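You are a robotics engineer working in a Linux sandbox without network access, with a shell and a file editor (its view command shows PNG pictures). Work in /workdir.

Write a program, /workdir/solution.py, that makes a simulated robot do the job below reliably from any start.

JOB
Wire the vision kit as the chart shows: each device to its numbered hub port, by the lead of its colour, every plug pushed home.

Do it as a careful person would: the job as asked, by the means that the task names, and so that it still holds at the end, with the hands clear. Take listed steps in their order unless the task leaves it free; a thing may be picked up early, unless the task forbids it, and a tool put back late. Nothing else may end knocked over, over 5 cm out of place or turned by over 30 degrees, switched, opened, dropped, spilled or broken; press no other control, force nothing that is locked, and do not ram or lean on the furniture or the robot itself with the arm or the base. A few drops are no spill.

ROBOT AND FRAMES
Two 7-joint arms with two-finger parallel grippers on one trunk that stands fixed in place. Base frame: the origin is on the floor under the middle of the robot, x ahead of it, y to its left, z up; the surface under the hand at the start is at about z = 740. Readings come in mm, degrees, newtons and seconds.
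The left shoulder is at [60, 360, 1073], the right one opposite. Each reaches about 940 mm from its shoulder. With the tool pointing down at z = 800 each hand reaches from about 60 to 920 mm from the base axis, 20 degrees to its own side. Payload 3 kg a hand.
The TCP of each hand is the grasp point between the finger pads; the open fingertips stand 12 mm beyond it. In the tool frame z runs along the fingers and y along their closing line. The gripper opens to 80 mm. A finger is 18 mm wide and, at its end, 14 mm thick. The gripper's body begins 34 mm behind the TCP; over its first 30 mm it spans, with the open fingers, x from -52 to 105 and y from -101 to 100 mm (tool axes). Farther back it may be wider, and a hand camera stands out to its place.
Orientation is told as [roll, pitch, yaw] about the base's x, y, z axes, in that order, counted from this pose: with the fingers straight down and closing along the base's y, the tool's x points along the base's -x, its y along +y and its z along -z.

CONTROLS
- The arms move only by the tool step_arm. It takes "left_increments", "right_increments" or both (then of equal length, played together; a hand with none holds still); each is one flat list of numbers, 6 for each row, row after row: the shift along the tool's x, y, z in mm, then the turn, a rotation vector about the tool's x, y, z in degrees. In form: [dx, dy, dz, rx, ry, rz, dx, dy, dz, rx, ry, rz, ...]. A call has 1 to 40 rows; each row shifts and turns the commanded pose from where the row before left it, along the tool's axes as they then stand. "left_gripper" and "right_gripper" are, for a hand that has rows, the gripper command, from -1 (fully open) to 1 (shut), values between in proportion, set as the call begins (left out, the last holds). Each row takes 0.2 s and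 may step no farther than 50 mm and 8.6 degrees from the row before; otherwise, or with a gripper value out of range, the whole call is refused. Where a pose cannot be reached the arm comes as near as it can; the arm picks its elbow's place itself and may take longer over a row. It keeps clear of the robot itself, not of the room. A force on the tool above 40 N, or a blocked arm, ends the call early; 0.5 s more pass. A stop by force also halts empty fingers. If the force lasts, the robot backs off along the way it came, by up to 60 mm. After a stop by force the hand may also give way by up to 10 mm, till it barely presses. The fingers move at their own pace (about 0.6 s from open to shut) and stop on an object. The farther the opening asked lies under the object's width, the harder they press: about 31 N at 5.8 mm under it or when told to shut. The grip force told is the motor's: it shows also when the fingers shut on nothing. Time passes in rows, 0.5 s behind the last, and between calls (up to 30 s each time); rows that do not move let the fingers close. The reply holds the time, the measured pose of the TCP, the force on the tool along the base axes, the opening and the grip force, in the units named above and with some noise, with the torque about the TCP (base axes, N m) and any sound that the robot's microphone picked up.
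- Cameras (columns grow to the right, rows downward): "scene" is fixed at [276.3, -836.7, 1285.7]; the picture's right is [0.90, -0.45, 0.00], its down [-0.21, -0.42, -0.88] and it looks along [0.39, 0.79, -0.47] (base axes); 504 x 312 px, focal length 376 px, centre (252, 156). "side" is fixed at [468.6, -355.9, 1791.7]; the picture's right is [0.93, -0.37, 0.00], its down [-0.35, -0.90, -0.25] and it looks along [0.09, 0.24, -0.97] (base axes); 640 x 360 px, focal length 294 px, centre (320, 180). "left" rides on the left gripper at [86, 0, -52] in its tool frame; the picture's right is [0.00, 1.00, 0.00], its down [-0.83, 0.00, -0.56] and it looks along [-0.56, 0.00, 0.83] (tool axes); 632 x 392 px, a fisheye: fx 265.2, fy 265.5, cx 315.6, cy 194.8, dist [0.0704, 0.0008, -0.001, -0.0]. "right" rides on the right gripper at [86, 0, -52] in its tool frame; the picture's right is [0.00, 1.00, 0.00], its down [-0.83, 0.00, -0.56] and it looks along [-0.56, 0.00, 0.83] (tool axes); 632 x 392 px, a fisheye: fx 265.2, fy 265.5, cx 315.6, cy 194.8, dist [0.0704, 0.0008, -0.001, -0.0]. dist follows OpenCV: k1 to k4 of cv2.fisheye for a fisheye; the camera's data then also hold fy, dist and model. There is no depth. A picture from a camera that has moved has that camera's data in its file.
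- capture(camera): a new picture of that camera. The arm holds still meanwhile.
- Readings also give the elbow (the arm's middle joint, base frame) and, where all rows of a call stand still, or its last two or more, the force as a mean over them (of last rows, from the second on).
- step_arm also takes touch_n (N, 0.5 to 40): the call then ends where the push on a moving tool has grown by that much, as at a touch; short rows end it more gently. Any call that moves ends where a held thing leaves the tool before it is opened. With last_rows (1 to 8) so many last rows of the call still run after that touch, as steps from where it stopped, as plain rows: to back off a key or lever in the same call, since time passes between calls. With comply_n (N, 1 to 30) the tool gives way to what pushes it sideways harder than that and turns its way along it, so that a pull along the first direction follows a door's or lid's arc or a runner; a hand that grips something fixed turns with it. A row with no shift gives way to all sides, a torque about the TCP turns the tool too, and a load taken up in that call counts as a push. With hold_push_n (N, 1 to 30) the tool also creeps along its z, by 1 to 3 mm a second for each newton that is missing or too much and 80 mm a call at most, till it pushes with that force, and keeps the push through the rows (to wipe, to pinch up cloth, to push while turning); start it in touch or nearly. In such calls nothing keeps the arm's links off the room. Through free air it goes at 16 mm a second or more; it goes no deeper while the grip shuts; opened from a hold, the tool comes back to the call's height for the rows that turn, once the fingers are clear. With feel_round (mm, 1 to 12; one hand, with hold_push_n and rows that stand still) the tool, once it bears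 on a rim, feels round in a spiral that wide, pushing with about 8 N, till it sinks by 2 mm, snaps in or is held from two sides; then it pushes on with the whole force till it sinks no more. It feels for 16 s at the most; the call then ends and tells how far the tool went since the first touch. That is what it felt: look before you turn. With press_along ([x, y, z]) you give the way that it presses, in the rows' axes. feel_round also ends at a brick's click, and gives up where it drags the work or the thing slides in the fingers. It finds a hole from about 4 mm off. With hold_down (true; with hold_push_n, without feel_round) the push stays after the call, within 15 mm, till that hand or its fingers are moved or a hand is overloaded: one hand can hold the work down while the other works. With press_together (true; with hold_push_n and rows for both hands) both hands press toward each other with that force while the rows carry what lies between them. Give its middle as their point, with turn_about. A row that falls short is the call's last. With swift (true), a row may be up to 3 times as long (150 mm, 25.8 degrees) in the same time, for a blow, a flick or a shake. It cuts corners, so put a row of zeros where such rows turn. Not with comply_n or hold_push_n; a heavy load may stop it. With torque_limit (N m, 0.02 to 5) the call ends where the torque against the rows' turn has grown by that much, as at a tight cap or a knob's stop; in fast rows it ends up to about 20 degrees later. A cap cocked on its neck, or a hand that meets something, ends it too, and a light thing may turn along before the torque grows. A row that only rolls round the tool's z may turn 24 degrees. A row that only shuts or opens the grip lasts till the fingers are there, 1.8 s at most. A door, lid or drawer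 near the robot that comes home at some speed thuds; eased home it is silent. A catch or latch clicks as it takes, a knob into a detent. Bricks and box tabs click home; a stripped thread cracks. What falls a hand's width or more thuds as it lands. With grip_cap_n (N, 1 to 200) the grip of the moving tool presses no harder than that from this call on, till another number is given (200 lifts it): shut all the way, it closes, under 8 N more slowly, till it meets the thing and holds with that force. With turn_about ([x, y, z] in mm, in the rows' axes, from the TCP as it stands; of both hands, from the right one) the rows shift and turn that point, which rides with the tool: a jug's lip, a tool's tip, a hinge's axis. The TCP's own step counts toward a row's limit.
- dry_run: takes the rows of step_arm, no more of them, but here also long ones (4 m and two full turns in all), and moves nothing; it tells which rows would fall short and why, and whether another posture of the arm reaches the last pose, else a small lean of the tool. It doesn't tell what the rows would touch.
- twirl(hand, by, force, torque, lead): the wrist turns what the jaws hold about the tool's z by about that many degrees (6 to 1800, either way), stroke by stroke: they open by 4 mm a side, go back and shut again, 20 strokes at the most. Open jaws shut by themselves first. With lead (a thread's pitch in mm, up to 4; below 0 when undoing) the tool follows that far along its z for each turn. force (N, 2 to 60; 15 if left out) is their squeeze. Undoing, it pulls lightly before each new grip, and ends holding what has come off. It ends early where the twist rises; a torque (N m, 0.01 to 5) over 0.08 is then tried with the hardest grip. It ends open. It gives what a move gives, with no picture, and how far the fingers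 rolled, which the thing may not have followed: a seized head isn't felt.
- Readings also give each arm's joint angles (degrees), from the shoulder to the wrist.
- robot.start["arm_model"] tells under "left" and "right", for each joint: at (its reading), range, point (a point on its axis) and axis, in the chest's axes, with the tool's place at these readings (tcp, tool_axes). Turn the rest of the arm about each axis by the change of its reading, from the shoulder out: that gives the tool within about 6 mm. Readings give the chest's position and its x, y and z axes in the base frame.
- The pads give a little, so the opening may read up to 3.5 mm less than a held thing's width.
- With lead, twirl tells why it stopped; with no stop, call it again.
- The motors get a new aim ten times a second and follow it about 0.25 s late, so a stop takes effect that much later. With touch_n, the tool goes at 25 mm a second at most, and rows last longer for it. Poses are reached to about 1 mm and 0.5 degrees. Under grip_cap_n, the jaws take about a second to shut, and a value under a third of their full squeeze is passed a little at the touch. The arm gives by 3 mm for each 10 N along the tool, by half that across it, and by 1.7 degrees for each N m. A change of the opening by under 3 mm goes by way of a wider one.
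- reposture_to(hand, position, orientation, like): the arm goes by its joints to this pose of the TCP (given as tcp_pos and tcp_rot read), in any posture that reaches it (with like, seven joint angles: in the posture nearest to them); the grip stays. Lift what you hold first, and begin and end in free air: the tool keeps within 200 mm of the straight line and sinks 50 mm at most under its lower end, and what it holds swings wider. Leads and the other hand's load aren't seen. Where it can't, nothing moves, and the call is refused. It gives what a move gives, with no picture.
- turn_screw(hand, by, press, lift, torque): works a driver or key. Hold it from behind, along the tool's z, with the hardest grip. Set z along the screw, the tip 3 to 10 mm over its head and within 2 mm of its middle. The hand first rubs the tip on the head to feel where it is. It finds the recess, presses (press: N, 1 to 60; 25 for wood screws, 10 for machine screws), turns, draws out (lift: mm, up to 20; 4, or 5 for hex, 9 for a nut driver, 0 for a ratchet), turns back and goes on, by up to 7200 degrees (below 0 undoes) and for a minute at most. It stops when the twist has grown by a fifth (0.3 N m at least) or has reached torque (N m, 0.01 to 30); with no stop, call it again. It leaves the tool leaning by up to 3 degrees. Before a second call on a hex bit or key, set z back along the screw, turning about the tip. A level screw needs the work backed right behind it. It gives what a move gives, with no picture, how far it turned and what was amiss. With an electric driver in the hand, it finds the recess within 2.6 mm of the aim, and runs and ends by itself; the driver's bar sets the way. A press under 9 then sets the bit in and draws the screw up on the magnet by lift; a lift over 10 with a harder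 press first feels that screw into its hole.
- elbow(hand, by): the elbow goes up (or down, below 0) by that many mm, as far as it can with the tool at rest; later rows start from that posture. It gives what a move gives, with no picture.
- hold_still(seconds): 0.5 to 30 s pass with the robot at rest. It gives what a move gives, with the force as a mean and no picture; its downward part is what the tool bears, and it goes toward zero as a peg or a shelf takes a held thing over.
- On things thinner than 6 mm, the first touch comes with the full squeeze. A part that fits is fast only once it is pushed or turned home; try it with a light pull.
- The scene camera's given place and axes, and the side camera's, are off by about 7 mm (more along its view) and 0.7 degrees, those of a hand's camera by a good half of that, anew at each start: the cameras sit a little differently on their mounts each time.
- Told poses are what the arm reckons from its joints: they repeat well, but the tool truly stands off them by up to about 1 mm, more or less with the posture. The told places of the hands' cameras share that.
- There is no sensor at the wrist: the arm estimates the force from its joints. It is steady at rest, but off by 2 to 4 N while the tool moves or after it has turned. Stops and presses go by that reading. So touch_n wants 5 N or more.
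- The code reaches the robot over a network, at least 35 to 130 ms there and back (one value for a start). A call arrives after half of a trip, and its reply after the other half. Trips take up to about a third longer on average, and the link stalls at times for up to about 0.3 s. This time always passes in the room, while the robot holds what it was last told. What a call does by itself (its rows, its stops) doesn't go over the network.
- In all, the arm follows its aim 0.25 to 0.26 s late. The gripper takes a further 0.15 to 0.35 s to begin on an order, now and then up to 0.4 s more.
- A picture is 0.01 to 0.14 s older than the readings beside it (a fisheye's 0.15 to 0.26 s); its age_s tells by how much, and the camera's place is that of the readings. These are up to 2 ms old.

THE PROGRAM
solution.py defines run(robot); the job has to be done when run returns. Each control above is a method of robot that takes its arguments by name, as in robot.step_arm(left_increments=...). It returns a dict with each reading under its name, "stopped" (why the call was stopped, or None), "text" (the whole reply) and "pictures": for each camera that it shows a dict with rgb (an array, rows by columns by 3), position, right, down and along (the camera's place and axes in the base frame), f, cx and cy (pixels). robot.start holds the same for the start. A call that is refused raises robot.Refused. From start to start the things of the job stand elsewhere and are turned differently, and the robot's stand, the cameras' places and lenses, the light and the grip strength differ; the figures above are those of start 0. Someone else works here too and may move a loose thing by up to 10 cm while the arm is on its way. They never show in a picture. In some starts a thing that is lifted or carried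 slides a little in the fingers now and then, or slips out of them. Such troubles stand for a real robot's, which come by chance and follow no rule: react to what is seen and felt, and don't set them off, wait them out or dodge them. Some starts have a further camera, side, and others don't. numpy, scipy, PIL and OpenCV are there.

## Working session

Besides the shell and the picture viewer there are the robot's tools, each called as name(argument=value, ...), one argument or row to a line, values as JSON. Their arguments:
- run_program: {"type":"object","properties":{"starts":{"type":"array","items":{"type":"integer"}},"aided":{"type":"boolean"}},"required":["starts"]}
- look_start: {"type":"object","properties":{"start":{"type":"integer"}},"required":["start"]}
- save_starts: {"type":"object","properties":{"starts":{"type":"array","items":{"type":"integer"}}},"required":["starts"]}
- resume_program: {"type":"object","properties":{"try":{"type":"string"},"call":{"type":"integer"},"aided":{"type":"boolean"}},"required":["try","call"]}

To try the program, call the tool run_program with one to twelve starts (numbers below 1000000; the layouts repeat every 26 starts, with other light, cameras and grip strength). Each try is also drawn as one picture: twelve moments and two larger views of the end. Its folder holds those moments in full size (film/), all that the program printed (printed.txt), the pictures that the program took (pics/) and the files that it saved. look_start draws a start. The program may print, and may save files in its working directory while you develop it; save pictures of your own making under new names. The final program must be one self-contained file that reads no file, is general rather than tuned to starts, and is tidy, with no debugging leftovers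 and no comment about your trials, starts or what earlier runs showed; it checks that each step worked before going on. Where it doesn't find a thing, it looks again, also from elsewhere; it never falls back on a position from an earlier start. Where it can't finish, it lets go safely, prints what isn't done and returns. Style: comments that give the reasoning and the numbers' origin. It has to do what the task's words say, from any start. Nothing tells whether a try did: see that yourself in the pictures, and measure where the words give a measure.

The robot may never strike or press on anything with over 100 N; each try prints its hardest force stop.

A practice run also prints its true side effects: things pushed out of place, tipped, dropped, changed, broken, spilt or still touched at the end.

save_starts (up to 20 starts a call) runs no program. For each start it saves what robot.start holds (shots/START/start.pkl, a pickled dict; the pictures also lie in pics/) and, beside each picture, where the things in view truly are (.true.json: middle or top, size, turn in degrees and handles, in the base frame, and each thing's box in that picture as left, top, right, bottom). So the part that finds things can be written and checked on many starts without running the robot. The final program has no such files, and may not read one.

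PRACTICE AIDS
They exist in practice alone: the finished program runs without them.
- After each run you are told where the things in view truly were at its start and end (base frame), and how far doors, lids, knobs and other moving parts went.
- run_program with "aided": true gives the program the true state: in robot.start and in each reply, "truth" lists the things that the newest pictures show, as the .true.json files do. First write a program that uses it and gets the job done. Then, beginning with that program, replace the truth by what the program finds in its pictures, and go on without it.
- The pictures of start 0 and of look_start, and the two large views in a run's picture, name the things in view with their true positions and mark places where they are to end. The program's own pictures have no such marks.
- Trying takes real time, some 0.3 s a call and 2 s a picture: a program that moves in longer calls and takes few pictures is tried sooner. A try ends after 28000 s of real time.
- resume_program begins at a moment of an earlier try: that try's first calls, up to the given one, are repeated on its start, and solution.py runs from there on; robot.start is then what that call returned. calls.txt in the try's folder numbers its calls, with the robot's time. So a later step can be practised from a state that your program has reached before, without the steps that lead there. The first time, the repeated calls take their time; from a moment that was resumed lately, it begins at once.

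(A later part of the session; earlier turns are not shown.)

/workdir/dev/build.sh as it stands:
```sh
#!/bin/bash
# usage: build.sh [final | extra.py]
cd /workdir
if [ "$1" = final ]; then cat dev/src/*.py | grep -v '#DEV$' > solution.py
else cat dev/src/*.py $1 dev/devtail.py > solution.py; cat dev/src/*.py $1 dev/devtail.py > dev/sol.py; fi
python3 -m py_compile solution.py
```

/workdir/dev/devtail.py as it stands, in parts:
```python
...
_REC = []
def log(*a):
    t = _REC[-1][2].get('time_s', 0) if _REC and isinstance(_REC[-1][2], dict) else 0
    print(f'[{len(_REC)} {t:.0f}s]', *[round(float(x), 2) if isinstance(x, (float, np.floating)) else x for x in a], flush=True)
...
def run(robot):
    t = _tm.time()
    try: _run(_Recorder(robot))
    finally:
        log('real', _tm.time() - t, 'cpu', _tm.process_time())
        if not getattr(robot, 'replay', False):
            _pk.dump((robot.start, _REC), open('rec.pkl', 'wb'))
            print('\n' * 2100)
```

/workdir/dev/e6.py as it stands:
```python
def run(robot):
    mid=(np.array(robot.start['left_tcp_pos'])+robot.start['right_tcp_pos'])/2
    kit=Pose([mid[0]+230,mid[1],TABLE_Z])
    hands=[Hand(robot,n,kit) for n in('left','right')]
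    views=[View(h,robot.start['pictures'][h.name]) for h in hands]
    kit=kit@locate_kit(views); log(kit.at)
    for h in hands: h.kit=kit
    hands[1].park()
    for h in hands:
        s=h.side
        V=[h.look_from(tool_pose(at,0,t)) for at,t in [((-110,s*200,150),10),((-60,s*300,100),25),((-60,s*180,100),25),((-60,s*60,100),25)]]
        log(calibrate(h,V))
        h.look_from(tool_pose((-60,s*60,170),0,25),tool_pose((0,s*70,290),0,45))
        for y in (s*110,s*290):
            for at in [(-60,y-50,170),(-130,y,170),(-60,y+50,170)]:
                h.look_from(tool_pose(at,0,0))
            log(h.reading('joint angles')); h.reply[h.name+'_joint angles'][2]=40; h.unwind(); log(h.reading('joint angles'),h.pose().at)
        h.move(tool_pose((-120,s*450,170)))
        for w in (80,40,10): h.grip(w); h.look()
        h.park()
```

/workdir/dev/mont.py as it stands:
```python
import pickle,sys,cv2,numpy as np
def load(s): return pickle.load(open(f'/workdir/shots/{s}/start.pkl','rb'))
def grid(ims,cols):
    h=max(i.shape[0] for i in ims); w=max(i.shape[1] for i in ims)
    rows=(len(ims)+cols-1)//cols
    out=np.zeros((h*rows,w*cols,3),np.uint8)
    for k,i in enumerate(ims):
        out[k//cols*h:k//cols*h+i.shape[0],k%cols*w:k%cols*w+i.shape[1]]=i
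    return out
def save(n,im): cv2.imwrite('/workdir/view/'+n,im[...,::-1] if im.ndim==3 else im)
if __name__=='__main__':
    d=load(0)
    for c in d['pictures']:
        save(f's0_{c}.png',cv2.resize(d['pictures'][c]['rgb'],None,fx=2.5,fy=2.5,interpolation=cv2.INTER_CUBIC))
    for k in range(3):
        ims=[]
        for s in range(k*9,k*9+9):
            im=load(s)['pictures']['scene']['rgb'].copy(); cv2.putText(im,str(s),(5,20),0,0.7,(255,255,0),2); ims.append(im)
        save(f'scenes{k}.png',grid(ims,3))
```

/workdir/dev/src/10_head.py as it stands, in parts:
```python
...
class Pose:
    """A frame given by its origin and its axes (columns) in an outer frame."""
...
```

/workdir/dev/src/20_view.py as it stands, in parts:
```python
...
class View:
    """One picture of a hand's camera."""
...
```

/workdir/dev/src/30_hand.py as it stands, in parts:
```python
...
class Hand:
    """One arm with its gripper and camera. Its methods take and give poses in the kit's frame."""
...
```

run_program(
  starts=[0,3,4,6,10,12,16,20,21,22],
  aided=true,
)

```text
start 0: the program ran to its end; ended at 75 s after 65 calls; force stops 0; side effects: none; picture: runs/009_start0/film.png
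truly, at the start (base frame, mm): yellow lead middle [609.0, -1.0, 743.0]; yellow plug middle [715.0, 50.0, 746.0], turned -76.0 degrees; yellow plug middle [727.0, 3.0, 746.0], turned -76.0 degrees; red lead middle [511.0, 226.0, 740.0]; red plug middle [617.0, 277.0, 746.0], turned -76.0 degrees; red plug middle [629.0, 231.0, 746.0], turned -76.0 degrees; white lead middle [628.0, -172.0, 743.0]; white plug middle [712.0, -89.0, 746.0], turned -57.0 degrees; white plug middle [738.0, -129.0, 746.0], turned -57.0 degrees; green lead middle [689.0, 25.0, 748.0]; green plug middle [734.0, 132.0, 746.0], turned -33.0 degrees; green plug middle [774.0, 106.0, 746.0], turned -33.0 degrees; purple lead middle [629.0, -439.0, 744.0]; purple plug middle [734.0, -383.0, 747.0], turned -75.0 degrees; purple plug middle [747.0, -430.0, 746.0], turned -72.0 degrees; blue lead middle [674.0, -377.0, 743.0]
truly, at the end (base frame, mm): yellow lead middle [609.0, -1.0, 743.0]; yellow plug middle [715.0, 50.0, 746.0], turned -76.0 degrees; yellow plug middle [727.0, 3.0, 746.0], turned -76.0 degrees; red lead middle [511.0, 226.0, 740.0]; red plug middle [617.0, 277.0, 746.0], turned -76.0 degrees; red plug middle [629.0, 231.0, 746.0], turned -76.0 degrees; white lead middle [628.0, -172.0, 743.0]; white plug middle [712.0, -89.0, 746.0], turned -57.0 degrees; white plug middle [738.0, -129.0, 746.0], turned -57.0 degrees; green lead middle [689.0, 25.0, 748.0]; green plug middle [734.0, 132.0, 746.0], turned -33.0 degrees; green plug middle [774.0, 106.0, 746.0], turned -33.0 degrees; purple lead middle [629.0, -439.0, 744.0]; purple plug middle [734.0, -383.0, 747.0], turned -75.0 degrees; purple plug middle [747.0, -430.0, 746.0], turned -72.0 degrees; blue lead middle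 [674.0, -377.0, 743.0]
[0 0s] [ 787.3 -101.5  740. ]
[9 0s] calibrated left 21 [ 0.8  2.6 -5.4 -0.2  0.1 -0.1] [787.9 -99.4 740.7] [-0.   0.   0.1] 0.08 0.9
[9 0s] False
[17 0s] [24.1 42.4  0.  79.6  0.1 58.  24.1]
[18 23s] [24.2 42.4  0.  79.6  0.1 57.9 24.1] [-60.1 159.8 169.7]
[24 0s] [12.1 32.5 -2.3 96.6  1.7 51.   9. ]
[25 30s] [12.1 32.4 -2.3 96.6  1.7 50.9  9. ] [-60.2 340.2 170.6]
[41 0s] calibrated right 26 [ -1.8   0.2 -13.    0.5   0.5   0. ] [ 783.8 -100.2  739.8] [ 0.2 -0.   0.1] 0.22 1.02
[41 0s] False
[49 0s] [22.5 35.3 -6.9 92.2  5.4 52.6 13.2]
[50 58s] [17.1 35.3 -0.6 92.1  0.7 52.5 15.9] [-59.2 -61.  169.2]
[56 0s] [  4.1  30.4  -2.8 100.3   2.3  49.3   0.2]
[57 65s] [  2.3  30.3  -0.7 100.4   0.9  49.2   1.1] [ -60.7 -239.4  170.2]
[65 75s] real 102.3 cpu 6.26

start 3: the program ran to its end; ended at 69 s after 65 calls; force stops 0; side effects: none; picture: runs/009_start3/film.png
truly, at the start (base frame, mm): yellow lead middle [623.0, 96.0, 743.0]; yellow plug middle [707.0, 179.0, 746.0], turned -57.0 degrees; yellow plug middle [733.0, 138.0, 746.0], turned -57.0 degrees; red lead middle [844.0, 341.0, 746.0]; red plug middle [814.0, 459.0, 747.0], turned -11.0 degrees; red plug middle [861.0, 449.0, 746.0], turned -11.0 degrees; white lead middle [596.0, -49.0, 743.0]; white plug middle [681.0, 33.0, 746.0], turned -58.0 degrees; white plug middle [707.0, -7.0, 746.0], turned -58.0 degrees; green lead middle [645.0, 237.0, 743.0]; green plug middle [751.0, 290.0, 746.0], turned -75.0 degrees; green plug middle [763.0, 244.0, 746.0], turned -75.0 degrees; purple lead middle [685.0, -312.0, 743.0]; purple plug middle [732.0, -203.0, 746.0], turned -35.0 degrees; purple plug middle [771.0, -231.0, 746.0], turned -35.0 degrees;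 blue lead middle [634.0, -194.0, 743.0]
truly, at the end (base frame, mm): yellow lead middle [623.0, 96.0, 743.0]; yellow plug middle [707.0, 179.0, 746.0], turned -57.0 degrees; yellow plug middle [733.0, 138.0, 746.0], turned -57.0 degrees; red lead middle [844.0, 341.0, 746.0]; red plug middle [814.0, 459.0, 747.0], turned -11.0 degrees; red plug middle [861.0, 449.0, 746.0], turned -11.0 degrees; white lead middle [596.0, -49.0, 743.0]; white plug middle [681.0, 33.0, 746.0], turned -58.0 degrees; white plug middle [707.0, -7.0, 746.0], turned -58.0 degrees; green lead middle [645.0, 237.0, 743.0]; green plug middle [751.0, 290.0, 746.0], turned -75.0 degrees; green plug middle [763.0, 244.0, 746.0], turned -75.0 degrees; purple lead middle [685.0, -312.0, 743.0]; purple plug middle [732.0, -203.0, 746.0], turned -35.0 degrees; purple plug middle [771.0, -231.0, 746.0], turned -35.0 degrees; blue lead middle [634.0, -194.0, 743.0]
[0 0s] [789.5  54.6 740. ]
[9 0s] calibrated left 21 [-1.  -2.8 -6.3 -0.3 -0.2 -0. ] [789.2  50.8 739.2] [ 0.2 -0.   0.1] 0.18 0.79
[9 0s] False
[17 0s] [16.6 33.9 -4.6 94.4  2.8 51.8 10.9]
[18 20s] [14.9 33.9 -2.6 94.3  1.3 51.9 11.8] [-60.2 159.4 170.1]
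[24 0s] [ 2.2 31.3 -5.5 98.9  3.4 49.9 -4.4]
[25 26s] [-2.5 31.1  0.  98.9 -0.4 49.9 -2.1] [-60.3 340.6 169.7]
[41 0s] calibrated right 25 [ -6.1   3.7 -12.2  -0.1   0.1   0.4] [789.8  50.1 742. ] [0.1 0.  0.1] 0.17 0.43
[41 0s] True
[49 0s] [29.1 47.6 -2.2 70.3  1.8 61.9 26.7]
[50 53s] [29.1 47.6 -2.2 70.4  1.8 61.9 26.7] [-60.5 -59.4 169.3]
[56 0s] [17.  34.8 -3.4 92.5  2.4 52.8 12.8]
[57 60s] [15.6 34.8 -1.7 92.6  1.2 52.7 13.5] [ -59.8 -240.   169.7]
[65 69s] real 109.22 cpu 4.89

start 4: the program ran to its end; ended at 72 s after 65 calls; force stops 0; side effects: none; picture: runs/009_start4/film.png
truly, at the start (base frame, mm): yellow lead middle [624.0, -43.0, 743.0]; yellow plug middle [687.0, 56.0, 746.0], turned -45.0 degrees; yellow plug middle [722.0, 22.0, 746.0], turned -45.0 degrees; red lead middle [709.0, 179.0, 743.0]; red plug middle [733.0, 295.0, 746.0], turned -23.0 degrees; red plug middle [777.0, 275.0, 746.0], turned -23.0 degrees; white lead middle [630.0, -153.0, 743.0]; white plug middle [688.0, -51.0, 746.0], turned -42.0 degrees; white plug middle [724.0, -83.0, 746.0], turned -42.0 degrees; green lead middle [646.0, 134.0, 744.0]; green plug middle [759.0, 162.0, 747.0], turned -88.0 degrees; green plug middle [764.0, 115.0, 747.0], turned -89.0 degrees; purple lead middle [644.0, -284.0, 744.0]; purple plug middle [759.0, -252.0, 747.0], turned -86.0 degrees; purple plug middle [759.0, -301.0, 746.0], turned -85.0 degrees; blue lead middle [664.0, -257.0, 744.0]
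truly, at the end (base frame, mm): yellow lead middle [624.0, -43.0, 743.0]; yellow plug middle [687.0, 56.0, 746.0], turned -45.0 degrees; yellow plug middle [722.0, 22.0, 746.0], turned -45.0 degrees; red lead middle [709.0, 179.0, 743.0]; red plug middle [733.0, 295.0, 746.0], turned -23.0 degrees; red plug middle [777.0, 275.0, 746.0], turned -23.0 degrees; white lead middle [630.0, -153.0, 743.0]; white plug middle [688.0, -51.0, 746.0], turned -42.0 degrees; white plug middle [724.0, -83.0, 746.0], turned -42.0 degrees; green lead middle [646.0, 134.0, 744.0]; green plug middle [759.0, 162.0, 747.0], turned -88.0 degrees; green plug middle [764.0, 115.0, 747.0], turned -89.0 degrees; purple lead middle [644.0, -284.0, 744.0]; purple plug middle [759.0, -252.0, 747.0], turned -86.0 degrees; purple plug middle [759.0, -301.0, 746.0], turned -85.0 degrees; blue lead middle [664.0, -257.0, 744.0]
[0 0s] [787.9 -49.3 740. ]
[9 0s] calibrated left 19 [ 4.7  0.8 -2.   0.3  0.3  0.1] [786.2 -50.4 739.1] [ 0.1 -0.  -0.1] 0.35 1.17
[9 0s] False
[17 0s] [21.9 38.8 -1.6 86.   1.  55.3 19.9]
[18 22s] [21.9 38.8 -1.6 86.1  1.  55.3 19.9] [-59.8 160.  169.6]
[24 0s] [ 9.8 31.4 -4.2 98.5  2.6 50.2  4.3]
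[25 28s] [ 6.9 31.3 -0.9 98.5  0.3 50.2  5.7] [-60.  340.3 170.2]
[41 0s] calibrated right 25 [-1.1  1.  -4.2  0.1 -0.1 -0.2] [785.9 -49.9 740. ] [ 0.2 -0.  -0. ] 0.13 1.31
[41 0s] False
[49 0s] [23.8 38.5 -4.1 86.6  3.4 54.9 18.7]
[50 56s] [23.8 38.5 -4.1 86.6  3.4 54.8 18.7] [-59.8 -59.8 169.9]
[56 0s] [10.9 31.4 -5.7 98.8  4.2 49.9  3.4]
[57 63s] [ 6.7 31.3 -0.8 98.8  0.8 49.8  5.5] [ -59.6 -239.8  169.7]
[65 72s] real 106.95 cpu 5.37

start 6: the program ran to its end; ended at 69 s after 65 calls; force stops 0; side effects: none; picture: runs/009_start6/film.png
truly, at the start (base frame, mm): yellow lead middle [593.0, -36.0, 744.0]; yellow plug middle [672.0, 55.0, 746.0], turned -53.0 degrees; yellow plug middle [701.0, 10.0, 747.0], turned -54.0 degrees; red lead middle [482.0, 238.0, 733.0]; red plug middle [593.0, 275.0, 746.0], turned -83.0 degrees; red plug middle [598.0, 227.0, 747.0], turned -83.0 degrees; white lead middle [617.0, -107.0, 743.0]; white plug middle [719.0, -46.0, 747.0], turned -68.0 degrees; white plug middle [733.0, -91.0, 746.0], turned -71.0 degrees; green lead middle [691.0, 8.0, 743.0]; green plug middle [725.0, 121.0, 746.0], turned -28.0 degrees; green plug middle [767.0, 98.0, 746.0], turned -28.0 degrees; purple lead middle [590.0, -321.0, 743.0]; purple plug middle [700.0, -279.0, 747.0], turned -78.0 degrees; purple plug middle [708.0, -326.0, 746.0], turned -78.0 degrees; blue lead middle [648.0, -267.0, 744.0]
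truly, at the end (base frame, mm): yellow lead middle [593.0, -36.0, 744.0]; yellow plug middle [672.0, 55.0, 746.0], turned -53.0 degrees; yellow plug middle [701.0, 10.0, 747.0], turned -54.0 degrees; red lead middle [482.0, 238.0, 733.0]; red plug middle [593.0, 275.0, 746.0], turned -83.0 degrees; red plug middle [598.0, 227.0, 747.0], turned -83.0 degrees; white lead middle [617.0, -107.0, 743.0]; white plug middle [719.0, -46.0, 747.0], turned -68.0 degrees; white plug middle [733.0, -91.0, 746.0], turned -71.0 degrees; green lead middle [691.0, 8.0, 743.0]; green plug middle [725.0, 121.0, 746.0], turned -28.0 degrees; green plug middle [767.0, 98.0, 746.0], turned -28.0 degrees; purple lead middle [590.0, -321.0, 743.0]; purple plug middle [700.0, -279.0, 747.0], turned -78.0 degrees; purple plug middle [708.0, -326.0, 746.0], turned -78.0 degrees; blue lead middle [648.0, -267.0, 744.0]
[0 0s] [786.8 -54.5 740. ]
[9 0s] calibrated left 20 [ 0.9  3.   6.   0.   0.1 -0.2] [789.  -50.6 740.7] [-0.  0. -0.] 0.1 1.04
[9 0s] False
[17 0s] [21.2 38.9 -0.9 85.6  0.7 55.4 20.1]
[18 21s] [21.2 38.9 -0.9 85.6  0.7 55.4 20.1] [-60.  160.3 170.2]
[24 0s] [10.6 31.7 -5.3 98.   3.6 50.4  3.8]
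[25 26s] [ 5.9 31.6  0.1 98.  -0.2 50.3  6.2] [-60.3 339.9 169.8]
[41 0s] calibrated right 25 [ 3.2  5.6  0.7  0.3 -0.1 -0.2] [788.5 -49.7 740.7] [ 0.1 -0.   0. ] 0.13 0.53
[41 0s] True
[49 0s] [22.  38.8 -1.9 85.8  1.3 55.4 19.8]
[50 53s] [22.  38.8 -1.9 85.8  1.3 55.4 19.8] [-60.5 -60.  170.2]
[56 0s] [ 9.2 31.7 -3.6 98.   2.3 50.3  4.5]
[57 60s] [ 6.8 31.7 -0.8 98.   0.4 50.3  5.8] [ -59.9 -239.7  169.7]
[65 69s] real 79.45 cpu 4.72

start 10: the program ran to its end; ended at 71 s after 65 calls; force stops 0; side effects: none; picture: runs/009_start10/film.png
truly, at the start (base frame, mm): yellow lead middle [620.0, -40.0, 743.0]; yellow plug middle [687.0, 57.0, 746.0], turned -47.0 degrees; yellow plug middle [720.0, 22.0, 746.0], turned -47.0 degrees; red lead middle [551.0, 222.0, 743.0]; red plug middle [643.0, 296.0, 746.0], turned -63.0 degrees; red plug middle [665.0, 253.0, 746.0], turned -63.0 degrees; white lead middle [629.0, -153.0, 743.0]; white plug middle [689.0, -51.0, 746.0], turned -42.0 degrees; white plug middle [725.0, -83.0, 746.0], turned -42.0 degrees; green lead middle [489.0, 64.0, 736.0]; green plug middle [601.0, 99.0, 747.0], turned -84.0 degrees; green plug middle [606.0, 52.0, 746.0], turned -84.0 degrees; purple lead middle [654.0, -423.0, 743.0]; purple plug middle [709.0, -318.0, 746.0], turned -40.0 degrees; purple plug middle [746.0, -349.0, 746.0], turned -40.0 degrees; blue lead middle [675.0, -324.0, 743.0]
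truly, at the end (base frame, mm): yellow lead middle [620.0, -40.0, 743.0]; yellow plug middle [687.0, 57.0, 746.0], turned -47.0 degrees; yellow plug middle [720.0, 22.0, 746.0], turned -47.0 degrees; red lead middle [551.0, 222.0, 743.0]; red plug middle [643.0, 296.0, 746.0], turned -63.0 degrees; red plug middle [665.0, 253.0, 746.0], turned -63.0 degrees; white lead middle [629.0, -153.0, 743.0]; white plug middle [689.0, -51.0, 746.0], turned -42.0 degrees; white plug middle [725.0, -83.0, 746.0], turned -42.0 degrees; green lead middle [489.0, 64.0, 736.0]; green plug middle [601.0, 99.0, 747.0], turned -84.0 degrees; green plug middle [606.0, 52.0, 746.0], turned -84.0 degrees; purple lead middle [654.0, -423.0, 743.0]; purple plug middle [709.0, -318.0, 746.0], turned -40.0 degrees; purple plug middle [746.0, -349.0, 746.0], turned -40.0 degrees; blue lead middle [675.0, -324.0, 743.0]
[0 0s] [791.1 -51.6 740. ]
[9 0s] calibrated left 21 [ 1.4  0.5  2.5  0.2 -0.   0.1] [789.5 -50.4 740.9] [ 0.  -0.   0.1] 0.08 0.55
[9 0s] True
[17 0s] [22.1 38.9 -1.9 85.6  1.1 55.3 19.8]
[18 21s] [22.1 38.9 -1.9 85.6  1.1 55.3 19.8] [-60.6 160.  169.5]
[24 0s] [ 9.9 31.8 -4.4 97.7  2.8 50.7  4.3]
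[25 27s] [ 6.1 31.7 -0.1 97.7 -0.2 50.7  6.1] [-60.1 340.2 170. ]
[41 0s] calibrated right 24 [-1.1  0.8 -0.2  0.5  0.2 -0.1] [787.2 -49.1 740. ] [0.1 0.  0.3] 0.2 1.04
[41 0s] False
[49 0s] [23.7 38.8 -3.9 86.1  3.  55.1 18.8]
[50 54s] [23.7 38.8 -3.9 86.1  3.  55.1 18.8] [-60.4 -59.9 169.6]
[56 0s] [10.8 31.8 -5.5 98.1  3.8 50.2  3.6]
[57 62s] [ 6.1 31.7 -0.1 98.1  0.  50.2  5.9] [ -59.5 -239.2  170.1]
[65 71s] real 85.31 cpu 4.32

start 12: the program ran to its end; ended at 73 s after 65 calls; force stops 0; side effects: none; picture: runs/009_start12/film.png
truly, at the start (base frame, mm): yellow lead middle [640.0, -143.0, 743.0]; yellow plug middle [689.0, -50.0, 746.0], turned -20.0 degrees; yellow plug middle [734.0, -67.0, 746.0], turned -20.0 degrees; red lead middle [636.0, 235.0, 743.0]; red plug middle [744.0, 284.0, 746.0], turned -77.0 degrees; red plug middle [755.0, 237.0, 746.0], turned -77.0 degrees; white lead middle [609.0, -232.0, 743.0]; white plug middle [696.0, -152.0, 746.0], turned -59.0 degrees; white plug middle [721.0, -193.0, 746.0], turned -59.0 degrees; green lead middle [685.0, -21.0, 743.0]; green plug middle [732.0, 70.0, 746.0], turned -16.0 degrees; green plug middle [778.0, 57.0, 746.0], turned -16.0 degrees; purple lead middle [671.0, -545.0, 743.0]; purple plug middle [724.0, -440.0, 746.0], turned -39.0 degrees; purple plug middle [761.0, -470.0, 746.0], turned -39.0 degrees; blue lead middle [640.0, -410.0, 743.0]
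truly, at the end (base frame, mm): yellow lead middle [640.0, -143.0, 743.0]; yellow plug middle [689.0, -50.0, 746.0], turned -20.0 degrees; yellow plug middle [734.0, -67.0, 746.0], turned -20.0 degrees; red lead middle [636.0, 235.0, 743.0]; red plug middle [744.0, 284.0, 746.0], turned -77.0 degrees; red plug middle [755.0, 237.0, 746.0], turned -77.0 degrees; white lead middle [609.0, -232.0, 743.0]; white plug middle [696.0, -152.0, 746.0], turned -59.0 degrees; white plug middle [721.0, -193.0, 746.0], turned -59.0 degrees; green lead middle [685.0, -21.0, 743.0]; green plug middle [732.0, 70.0, 746.0], turned -16.0 degrees; green plug middle [778.0, 57.0, 746.0], turned -16.0 degrees; purple lead middle [671.0, -545.0, 743.0]; purple plug middle [724.0, -440.0, 746.0], turned -39.0 degrees; purple plug middle [761.0, -470.0, 746.0], turned -39.0 degrees; blue lead middle [640.0, -410.0, 743.0]
[0 0s] [ 789.6 -149.1  740. ]
[9 0s] calibrated left 20 [-1.4 -1.7  5.8  0.   0.2  0.2] [ 788.5 -149.9  739.6] [0. 0. 0.] 0.22 0.83
[9 0s] False
[17 0s] [27.2 47.8  0.6 70.3 -0.4 62.  27.7]
[18 23s] [28.5 47.8 -1.4 70.3  1.4 62.  26.9] [-59.6 160.  169.7]
[24 0s] [17.1 34.6 -3.4 93.1  2.6 52.4 12.6]
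[25 29s] [15.2 34.6 -1.2 93.2  0.9 52.4 13.6] [-60.4 340.7 170.2]
[41 0s] calibrated right 25 [-3.1 -3.9  0.5 -0.4 -0.  -0. ] [ 787.9 -150.9  738.9] [-0.1  0.  -0.3] 0.19 1.01
[41 0s] False
[49 0s] [18.8 34.  -7.2 94.6  4.8 51.8  9.9]
[50 56s] [14.8 33.8 -2.4 94.6  1.4 51.7 11.9] [-60.3 -59.4 170. ]
[56 0s] [ 1.5 31.1 -4.6 99.2  2.9 49.8 -4.3]
[57 63s] [-1.4 31.  -1.3 99.3  0.6 49.7 -2.9] [ -59.9 -240.2  169.5]
[65 73s] real 109.66 cpu 5.36

start 16: the program ran to its end; ended at 72 s after 65 calls; force stops 0; side effects: none; picture: runs/009_start16/film.png
truly, at the start (base frame, mm): yellow lead middle [627.0, 69.0, 743.0]; yellow plug middle [701.0, 161.0, 746.0], turned -51.0 degrees; yellow plug middle [732.0, 124.0, 746.0], turned -51.0 degrees; red lead middle [659.0, 301.0, 743.0]; red plug middle [737.0, 362.0, 746.0], turned -38.0 degrees; red plug middle [775.0, 332.0, 746.0], turned -38.0 degrees; white lead middle [649.0, -63.0, 743.0]; white plug middle [717.0, 33.0, 746.0], turned -47.0 degrees; white plug middle [750.0, -2.0, 746.0], turned -47.0 degrees; green lead middle [628.0, 191.0, 743.0]; green plug middle [691.0, 291.0, 746.0], turned -44.0 degrees; green plug middle [726.0, 257.0, 746.0], turned -44.0 degrees; purple lead middle [658.0, -334.0, 743.0]; purple plug middle [726.0, -237.0, 746.0], turned -47.0 degrees; purple plug middle [759.0, -272.0, 746.0], turned -47.0 degrees; blue lead middle [650.0, -150.0, 743.0]
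truly, at the end (base frame, mm): yellow lead middle [627.0, 69.0, 743.0]; yellow plug middle [701.0, 161.0, 746.0], turned -51.0 degrees; yellow plug middle [732.0, 124.0, 746.0], turned -51.0 degrees; red lead middle [659.0, 301.0, 743.0]; red plug middle [737.0, 362.0, 746.0], turned -38.0 degrees; red plug middle [775.0, 332.0, 746.0], turned -38.0 degrees; white lead middle [649.0, -63.0, 743.0]; white plug middle [717.0, 33.0, 746.0], turned -47.0 degrees; white plug middle [750.0, -2.0, 746.0], turned -47.0 degrees; green lead middle [628.0, 191.0, 743.0]; green plug middle [691.0, 291.0, 746.0], turned -44.0 degrees; green plug middle [726.0, 257.0, 746.0], turned -44.0 degrees; purple lead middle [658.0, -334.0, 743.0]; purple plug middle [726.0, -237.0, 746.0], turned -47.0 degrees; purple plug middle [759.0, -272.0, 746.0], turned -47.0 degrees; blue lead middle [650.0, -150.0, 743.0]
[0 0s] [794.9  51.  740. ]
[9 0s] calibrated left 19 [ 0.1 -1.5 -1.9  0.6 -0.1 -0.2] [788.6  50.2 739.4] [-0.   0.   0.2] 0.13 0.64
[9 0s] True
[17 0s] [18.4 34.1 -6.8 94.3  4.8 52.1  9.9]
[18 21s] [15.3 33.9 -3.1 94.3  2.1 52.  11.5] [-59.7 159.8 170. ]
[24 0s] [ 2.6 31.3 -6.  99.   4.  50.  -5. ]
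[25 28s] [-1.3 31.1 -1.4 99.1  0.8 50.  -3.1] [-60.1 340.4 169.7]
[41 0s] calibrated right 24 [-2.5 -1.4 -2.7  0.6  0.2 -0.2] [785.5  49.1 739. ] [ 0. -0. -0.] 0.27 1.5
[41 0s] False
[49 0s] [29.7 46.7 -2.9 72.3  2.4 60.9 26.7]
[50 56s] [29.7 46.7 -2.9 72.4  2.3 60.9 26.7] [-60.7 -60.5 169.8]
[56 0s] [17.7 34.1 -4.  94.2  2.9 51.7 12.7]
[57 62s] [17.7 34.1 -4.  94.2  2.9 51.6 12.7] [ -60.3 -239.5  170. ]
[65 72s] real 109.12 cpu 5.02

start 20: the program ran to its end; ended at 68 s after 65 calls; force stops 0; side effects: none; picture: runs/009_start20/film.png
truly, at the start (base frame, mm): yellow lead middle [673.0, -33.0, 743.0]; yellow plug middle [706.0, 80.0, 746.0], turned -28.0 degrees; yellow plug middle [748.0, 58.0, 746.0], turned -28.0 degrees; red lead middle [735.0, 301.0, 758.0]; red plug middle [811.0, 383.0, 746.0], turned -58.0 degrees; red plug middle [837.0, 342.0, 747.0], turned -58.0 degrees; white lead middle [630.0, -135.0, 744.0]; white plug middle [712.0, -51.0, 747.0], turned -56.0 degrees; white plug middle [740.0, -91.0, 746.0], turned -56.0 degrees; green lead middle [670.0, 83.0, 743.0]; green plug middle [713.0, 190.0, 746.0], turned -29.0 degrees; green plug middle [755.0, 167.0, 746.0], turned -29.0 degrees; purple lead middle [651.0, -362.0, 744.0]; purple plug middle [760.0, -316.0, 747.0], turned -75.0 degrees; purple plug middle [767.0, -357.0, 746.0], turned -76.0 degrees; blue lead middle [663.0, -315.0, 744.0]
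truly, at the end (base frame, mm): yellow lead middle [673.0, -33.0, 743.0]; yellow plug middle [706.0, 80.0, 746.0], turned -28.0 degrees; yellow plug middle [748.0, 58.0, 746.0], turned -28.0 degrees; red lead middle [735.0, 301.0, 758.0]; red plug middle [811.0, 383.0, 746.0], turned -58.0 degrees; red plug middle [837.0, 342.0, 747.0], turned -58.0 degrees; white lead middle [630.0, -135.0, 744.0]; white plug middle [712.0, -51.0, 747.0], turned -56.0 degrees; white plug middle [740.0, -91.0, 746.0], turned -56.0 degrees; green lead middle [670.0, 83.0, 743.0]; green plug middle [713.0, 190.0, 746.0], turned -29.0 degrees; green plug middle [755.0, 167.0, 746.0], turned -29.0 degrees; purple lead middle [651.0, -362.0, 744.0]; purple plug middle [760.0, -316.0, 747.0], turned -75.0 degrees; purple plug middle [767.0, -357.0, 746.0], turned -76.0 degrees; blue lead middle [663.0, -315.0, 744.0]
[0 0s] [798.4 -51.8 740. ]
[9 0s] calibrated left 19 [-0.3  0.   2.4  0.4  0.1  0.2] [789.4 -50.2 740.5] [-0.1  0.   0.2] 0.18 0.6
[9 0s] True
[17 0s] [22.  38.9 -1.9 85.6  1.5 55.5 19.8]
[18 20s] [22.  38.9 -1.9 85.7  1.5 55.5 19.8] [-60.5 160.3 169.6]
[24 0s] [ 9.8 31.6 -4.5 98.2  3.1 50.3  4.2]
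[25 26s] [ 5.9 31.6  0.1 98.2 -0.1 50.3  6.1] [-60.4 340.4 170. ]
[41 0s] calibrated right 23 [-0.6 -3.8  5.4 -0.4 -0.2 -0.3] [789.2 -50.  740.9] [ 0.1 -0.   0.1] 0.13 0.68
[41 0s] True
[49 0s] [21.8 38.9 -1.7 85.6  1.3 55.4 19.6]
[50 52s] [21.8 38.9 -1.7 85.6  1.3 55.3 19.6] [-60.  -59.9 169.6]
[56 0s] [ 9.  31.8 -3.5 97.8  2.4 50.4  4.4]
[57 59s] [ 7.2 31.7 -1.4 97.9  1.  50.4  5.3] [ -60.3 -239.6  169.8]
[65 68s] real 97.03 cpu 4.96

start 21: the program ran to its end; ended at 70 s after 65 calls; force stops 0; side effects: none; picture: runs/009_start21/film.png
truly, at the start (base frame, mm): yellow lead middle [627.0, -40.0, 743.0]; yellow plug middle [698.0, 55.0, 746.0], turned -47.0 degrees; yellow plug middle [729.0, 17.0, 746.0], turned -49.0 degrees; red lead middle [634.0, 263.0, 743.0]; red plug middle [747.0, 299.0, 746.0], turned -84.0 degrees; red plug middle [752.0, 252.0, 746.0], turned -84.0 degrees; white lead middle [634.0, -171.0, 757.0]; white plug middle [704.0, -79.0, 747.0], turned -129.0 degrees; white plug middle [724.0, -103.0, 746.0], turned 6.0 degrees; green lead middle [600.0, 101.0, 743.0]; green plug middle [682.0, 186.0, 746.0], turned -56.0 degrees; green plug middle [709.0, 146.0, 746.0], turned -56.0 degrees; purple lead middle [669.0, -422.0, 743.0]; purple plug middle [676.0, -304.0, 746.0], turned -15.0 degrees; purple plug middle [723.0, -316.0, 746.0], turned -15.0 degrees; blue lead middle [665.0, -279.0, 743.0]
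truly, at the end (base frame, mm): yellow lead middle [627.0, -40.0, 743.0]; yellow plug middle [698.0, 55.0, 746.0], turned -47.0 degrees; yellow plug middle [729.0, 17.0, 746.0], turned -49.0 degrees; red lead middle [634.0, 263.0, 743.0]; red plug middle [747.0, 299.0, 746.0], turned -84.0 degrees; red plug middle [752.0, 252.0, 746.0], turned -84.0 degrees; white lead middle [634.0, -171.0, 757.0]; white plug middle [704.0, -79.0, 747.0], turned -129.0 degrees; white plug middle [724.0, -103.0, 746.0], turned 6.0 degrees; green lead middle [600.0, 101.0, 743.0]; green plug middle [682.0, 186.0, 746.0], turned -56.0 degrees; green plug middle [709.0, 146.0, 746.0], turned -56.0 degrees; purple lead middle [669.0, -422.0, 743.0]; purple plug middle [676.0, -304.0, 746.0], turned -15.0 degrees; purple plug middle [723.0, -316.0, 746.0], turned -15.0 degrees; blue lead middle [665.0, -279.0, 743.0]
[0 0s] [787.5 -52.5 740. ]
[9 0s] calibrated left 20 [-0.3  0.1  6.2 -0.1  0.4 -0. ] [787.7 -49.8 739. ] [ 0.2 -0.   0.2] 0.12 1.54
[9 0s] False
[17 0s] [23.1 38.9 -3.1 85.7  2.2 55.7 19.4]
[18 21s] [23.1 38.9 -3.1 85.7  2.2 55.7 19.4] [-60.1 160.3 170.3]
[24 0s] [11.1 31.5 -5.7 98.4  3.6 50.4  3.9]
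[25 27s] [ 7.4 31.4 -1.5 98.4  0.7 50.4  5.7] [-60.3 340.4 170. ]
[41 0s] calibrated right 26 [ -4.3  -1.9 -10.7   0.4   0.1   0.3] [787.1 -50.8 739.4] [ 0.  -0.   0.1] 0.12 0.94
[41 0s] False
[49 0s] [22.6 38.8 -2.5 86.1  1.6 55.2 19.5]
[50 53s] [22.6 38.7 -2.5 86.2  1.6 55.1 19.5] [-60.4 -59.2 169.6]
[56 0s] [ 9.6 31.5 -4.2 98.5  2.8 50.   4.1]
[57 60s] [ 5.9 31.5  0.  98.5 -0.2 49.9  5.9] [ -60.  -239.5  169.8]
[65 70s] real 96.82 cpu 5.58

start 22: the program ran to its end; ended at 71 s after 65 calls; force stops 0; side effects: none; picture: runs/009_start22/film.png
truly, at the start (base frame, mm): yellow lead middle [661.0, 79.0, 744.0]; yellow plug middle [699.0, 174.0, 746.0], turned -12.0 degrees; yellow plug middle [746.0, 165.0, 746.0], turned -12.0 degrees; red lead middle [693.0, 303.0, 743.0]; red plug middle [730.0, 404.0, 746.0], turned -14.0 degrees; red plug middle [776.0, 393.0, 746.0], turned -14.0 degrees; white lead middle [619.0, -15.0, 743.0]; white plug middle [719.0, 49.0, 746.0], turned -69.0 degrees; white plug middle [736.0, 4.0, 746.0], turned -69.0 degrees; green lead middle [679.0, 141.0, 743.0]; green plug middle [693.0, 258.0, 746.0], turned -18.0 degrees; green plug middle [738.0, 243.0, 746.0], turned -18.0 degrees; purple lead middle [650.0, -253.0, 743.0]; purple plug middle [752.0, -194.0, 746.0], turned -72.0 degrees; purple plug middle [767.0, -240.0, 747.0], turned -72.0 degrees; blue lead middle [606.0, -111.0, 743.0]
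truly, at the end (base frame, mm): yellow lead middle [661.0, 79.0, 744.0]; yellow plug middle [699.0, 174.0, 746.0], turned -12.0 degrees; yellow plug middle [746.0, 165.0, 746.0], turned -12.0 degrees; red lead middle [693.0, 303.0, 743.0]; red plug middle [730.0, 404.0, 746.0], turned -14.0 degrees; red plug middle [776.0, 393.0, 746.0], turned -14.0 degrees; white lead middle [619.0, -15.0, 743.0]; white plug middle [719.0, 49.0, 746.0], turned -69.0 degrees; white plug middle [736.0, 4.0, 746.0], turned -69.0 degrees; green lead middle [679.0, 141.0, 743.0]; green plug middle [693.0, 258.0, 746.0], turned -18.0 degrees; green plug middle [738.0, 243.0, 746.0], turned -18.0 degrees; purple lead middle [650.0, -253.0, 743.0]; purple plug middle [752.0, -194.0, 746.0], turned -72.0 degrees; purple plug middle [767.0, -240.0, 747.0], turned -72.0 degrees; blue lead middle [606.0, -111.0, 743.0]
[0 0s] [790.3  52.8 740. ]
[9 0s] calibrated left 21 [  0.   -0.6 -11.7   0.3   0.1  -0.1] [787.4  49.8 740.2] [-0. -0.  0.] 0.13 0.81
[9 0s] False
[17 0s] [18.9 33.8 -7.2 94.7  5.  51.7  9.7]
[18 22s] [16.2 33.6 -4.  94.8  2.6 51.6 11.1] [-60.1 160.1 170.2]
[24 0s] [ 3.5 31.1 -6.8 99.2  4.5 49.8 -5.3]
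[25 28s] [-2.4 30.9 -0.1 99.3 -0.1 49.7 -2.5] [-59.7 340.5 170. ]
[41 0s] calibrated right 25 [-5.  -0.7  2.2  0.2  0.3 -0.3] [788.2  49.8 740.6] [ 0.1 -0.   0.1] 0.08 1.1
[41 0s] False
[49 0s] [27.6 47.4  0.  70.9  0.2 61.8 27.5]
[50 55s] [27.6 47.3  0.  70.9  0.2 61.7 27.5] [-60.3 -60.1 170.1]
[56 0s] [16.6 34.6 -2.8 93.1  2.2 52.3 12.9]
[57 62s] [16.6 34.6 -2.8 93.1  2.2 52.3 12.9] [ -60.1 -240.   169.4]
[65 71s] real 103.84 cpu 5.3
```

```bash
cd /workdir && ls runs/009_start0 runs/009_start0/pics | head -80; head -20 runs/009_start0/calls.txt; python3 -c "
import pickle
s,r=pickle.load(open('runs/009_start0/rec.pkl','rb'))
print(s.keys()); print(r[2]);print(s['pictures']['left'].keys())"
```

```text
runs/009_start0:
calls.txt
film
film.png
pics
printed.txt
solution.py

runs/009_start0/pics:
000_left.json
000_left.png
000_right.json
000_right.png
000_scene.json
000_scene.png
000_side.json
000_side.png
004_left.json
004_left.png
006_left.json
006_left.png
008_left.json
008_left.png
011_left.json
011_left.png
013_left.json
013_left.png
016_left.json
016_left.png
018_left.json
018_left.png
020_left.json
020_left.png
024_left.json
024_left.png
026_left.json
026_left.png
028_left.json
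028_left.png
033_left.json
033_left.png
035_left.json
035_left.png
038_left.json
038_left.png
042_right.json
042_right.png
044_right.json
044_right.png
046_right.json
046_right.png
049_right.json
049_right.png
051_right.json
051_right.png
054_right.json
054_right.png
056_right.json
056_right.png
058_right.json
058_right.png
062_right.json
062_right.png
064_right.json
064_right.png
066_right.json
066_right.png
071_right.json
071_right.png
073_right.json
073_right.png
075_right.json
075_right.png
1 4.2 s step_arm
2 6.9 s step_arm
3 7.0 s capture
4 8.9 s step_arm
5 9.1 s capture
6 10.8 s step_arm
7 10.9 s capture
8 12.8 s step_arm
9 12.9 s capture
10 16.2 s step_arm
11 16.3 s capture
12 18.6 s step_arm
13 18.7 s capture
14 20.4 s step_arm
15 20.5 s capture
16 22.2 s step_arm
17 22.3 s capture
18 23.2 s reposture_to
19 24.9 s step_arm
20 25.0 s captureTraceback (most recent call last):
  File "<string>", line 3, in <module>
    s,r=pickle.load(open('runs/009_start0/rec.pkl','rb'))
                    ~~~~^^^^^^^^^^^^^^^^^^^^^^^^^^^^^^^^
FileNotFoundError: [Errno 2] No such file or directory: 'runs/009_start0/rec.pkl'
```

```bash
cd /workdir && python3 - <<'E'
import sys; sys.path.insert(0,'dev')
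from mont import *
import glob
fs=sorted(glob.glob('runs/009_start0/pics/*_left.png'))[1:]
ims=[cv2.imread(f)[...,::-1] for f in fs]
save('a.png',grid([ims[i] for i in (0,1,2,3,4,5,6,11,12)],3))
E
```

```text
(no output)
```

View /workdir/view/a.png

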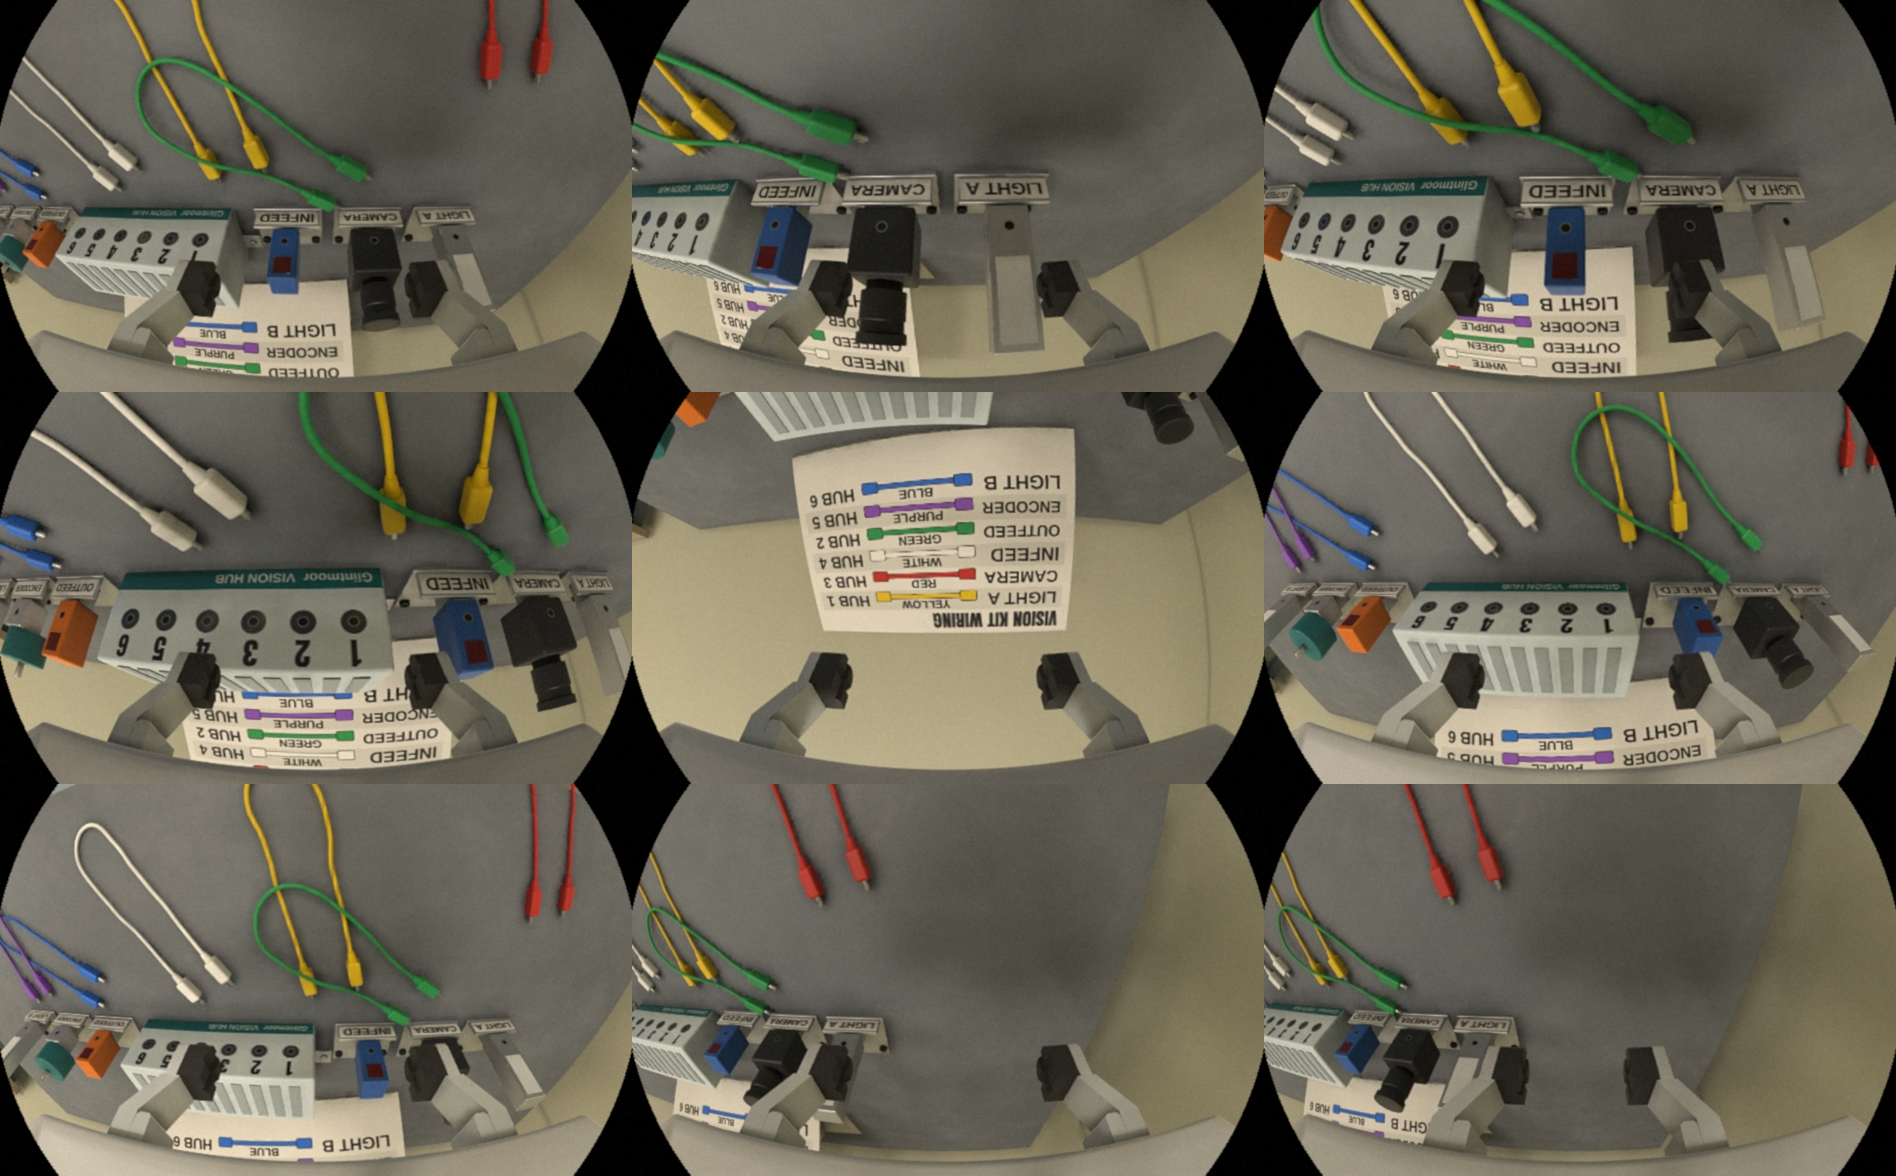

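```bash
cd /workdir && python3 - <<'E'
s=open('dev/devtail.py').read()
s=s.replace("if not getattr(robot, 'replay', False):","if getattr(robot, 'replay', False) is not True:")
s=s.replace("t = _REC[-1][2].get('time_s', 0) if _REC and isinstance(_REC[-1][2], dict) else 0","t = next((r[2]['time_s'] for r in _REC[::-1] if isinstance(r[2], dict) and 'time_s' in r[2]), 0)")
open('dev/devtail.py','w').write(s)
E
cat > dev/replay.py <<'E'
import pickle,glob,cv2,numpy as np,sys
class Refused(Exception): pass
class End(BaseException): pass
def load_rec(run):
    run=run if run.startswith('/') else '/workdir/runs/'+run
    start,rec=pickle.load(open(run+'/rec.pkl','rb'))
    files={c:sorted(glob.glob(f'{run}/pics/*_{c}.png'),key=lambda f:int(f.split('/')[-1].split('_')[0])) for c in('left','right','scene','side')}
    need={c:sum(isinstance(q,dict) and c in q['pictures'] for _,_,q in rec) for c in files}
    files={c:f[len(f)-need[c]:] for c,f in files.items()}
    for n,kw,q in rec:
        if isinstance(q,dict):
            for c,p in q['pictures'].items(): p['file']=files[c].pop(0)
    return start,rec
def with_rgb(q):
    return {**q,'pictures':{c:{**p,'rgb':cv2.imread(p['file'])[...,::-1].copy()} for c,p in q['pictures'].items()}}
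class Replay:
    replay=True; Refused=Refused
    def __init__(s,run,stop=None): s.start,s.rec=load_rec(run); s.k=0; s.stop=stop or len(s.rec)
    def __getattr__(s,n):
        def f(**kw):
            if s.k>=s.stop: raise End()
            m,kw0,q=s.rec[s.k]; s.k+=1
            if m!=n: print('DIVERGED at',s.k,m,n); raise End()
            if isinstance(q,str): raise Refused(q)
            return with_rgb(q)
        return f
def all_views(run,S,kit=None):
    """Every hand picture of a run as a View, keyed by call number."""
    r=Replay(run); kit=kit or S.Pose([790,0,740])
    hands={n:S.Hand(r,n,kit) for n in('left','right')}; views={}
    for k,(n,kw,q) in enumerate(r.rec):
        if isinstance(q,str): continue
        if n=='capture' and kw['camera'] in hands:
            c=kw['camera']; views[k+1]=S.View(hands[c],with_rgb(q)['pictures'][c]); views[k+1].truth=q.get('truth')
        elif n!='capture' and 'left_tcp_pos' in q:
            for h in hands.values(): h.reply=q
    return r,hands,views
E
dev/build.sh dev/e6.py; rm -rf runs/009_*
```

```text
(no output)
```

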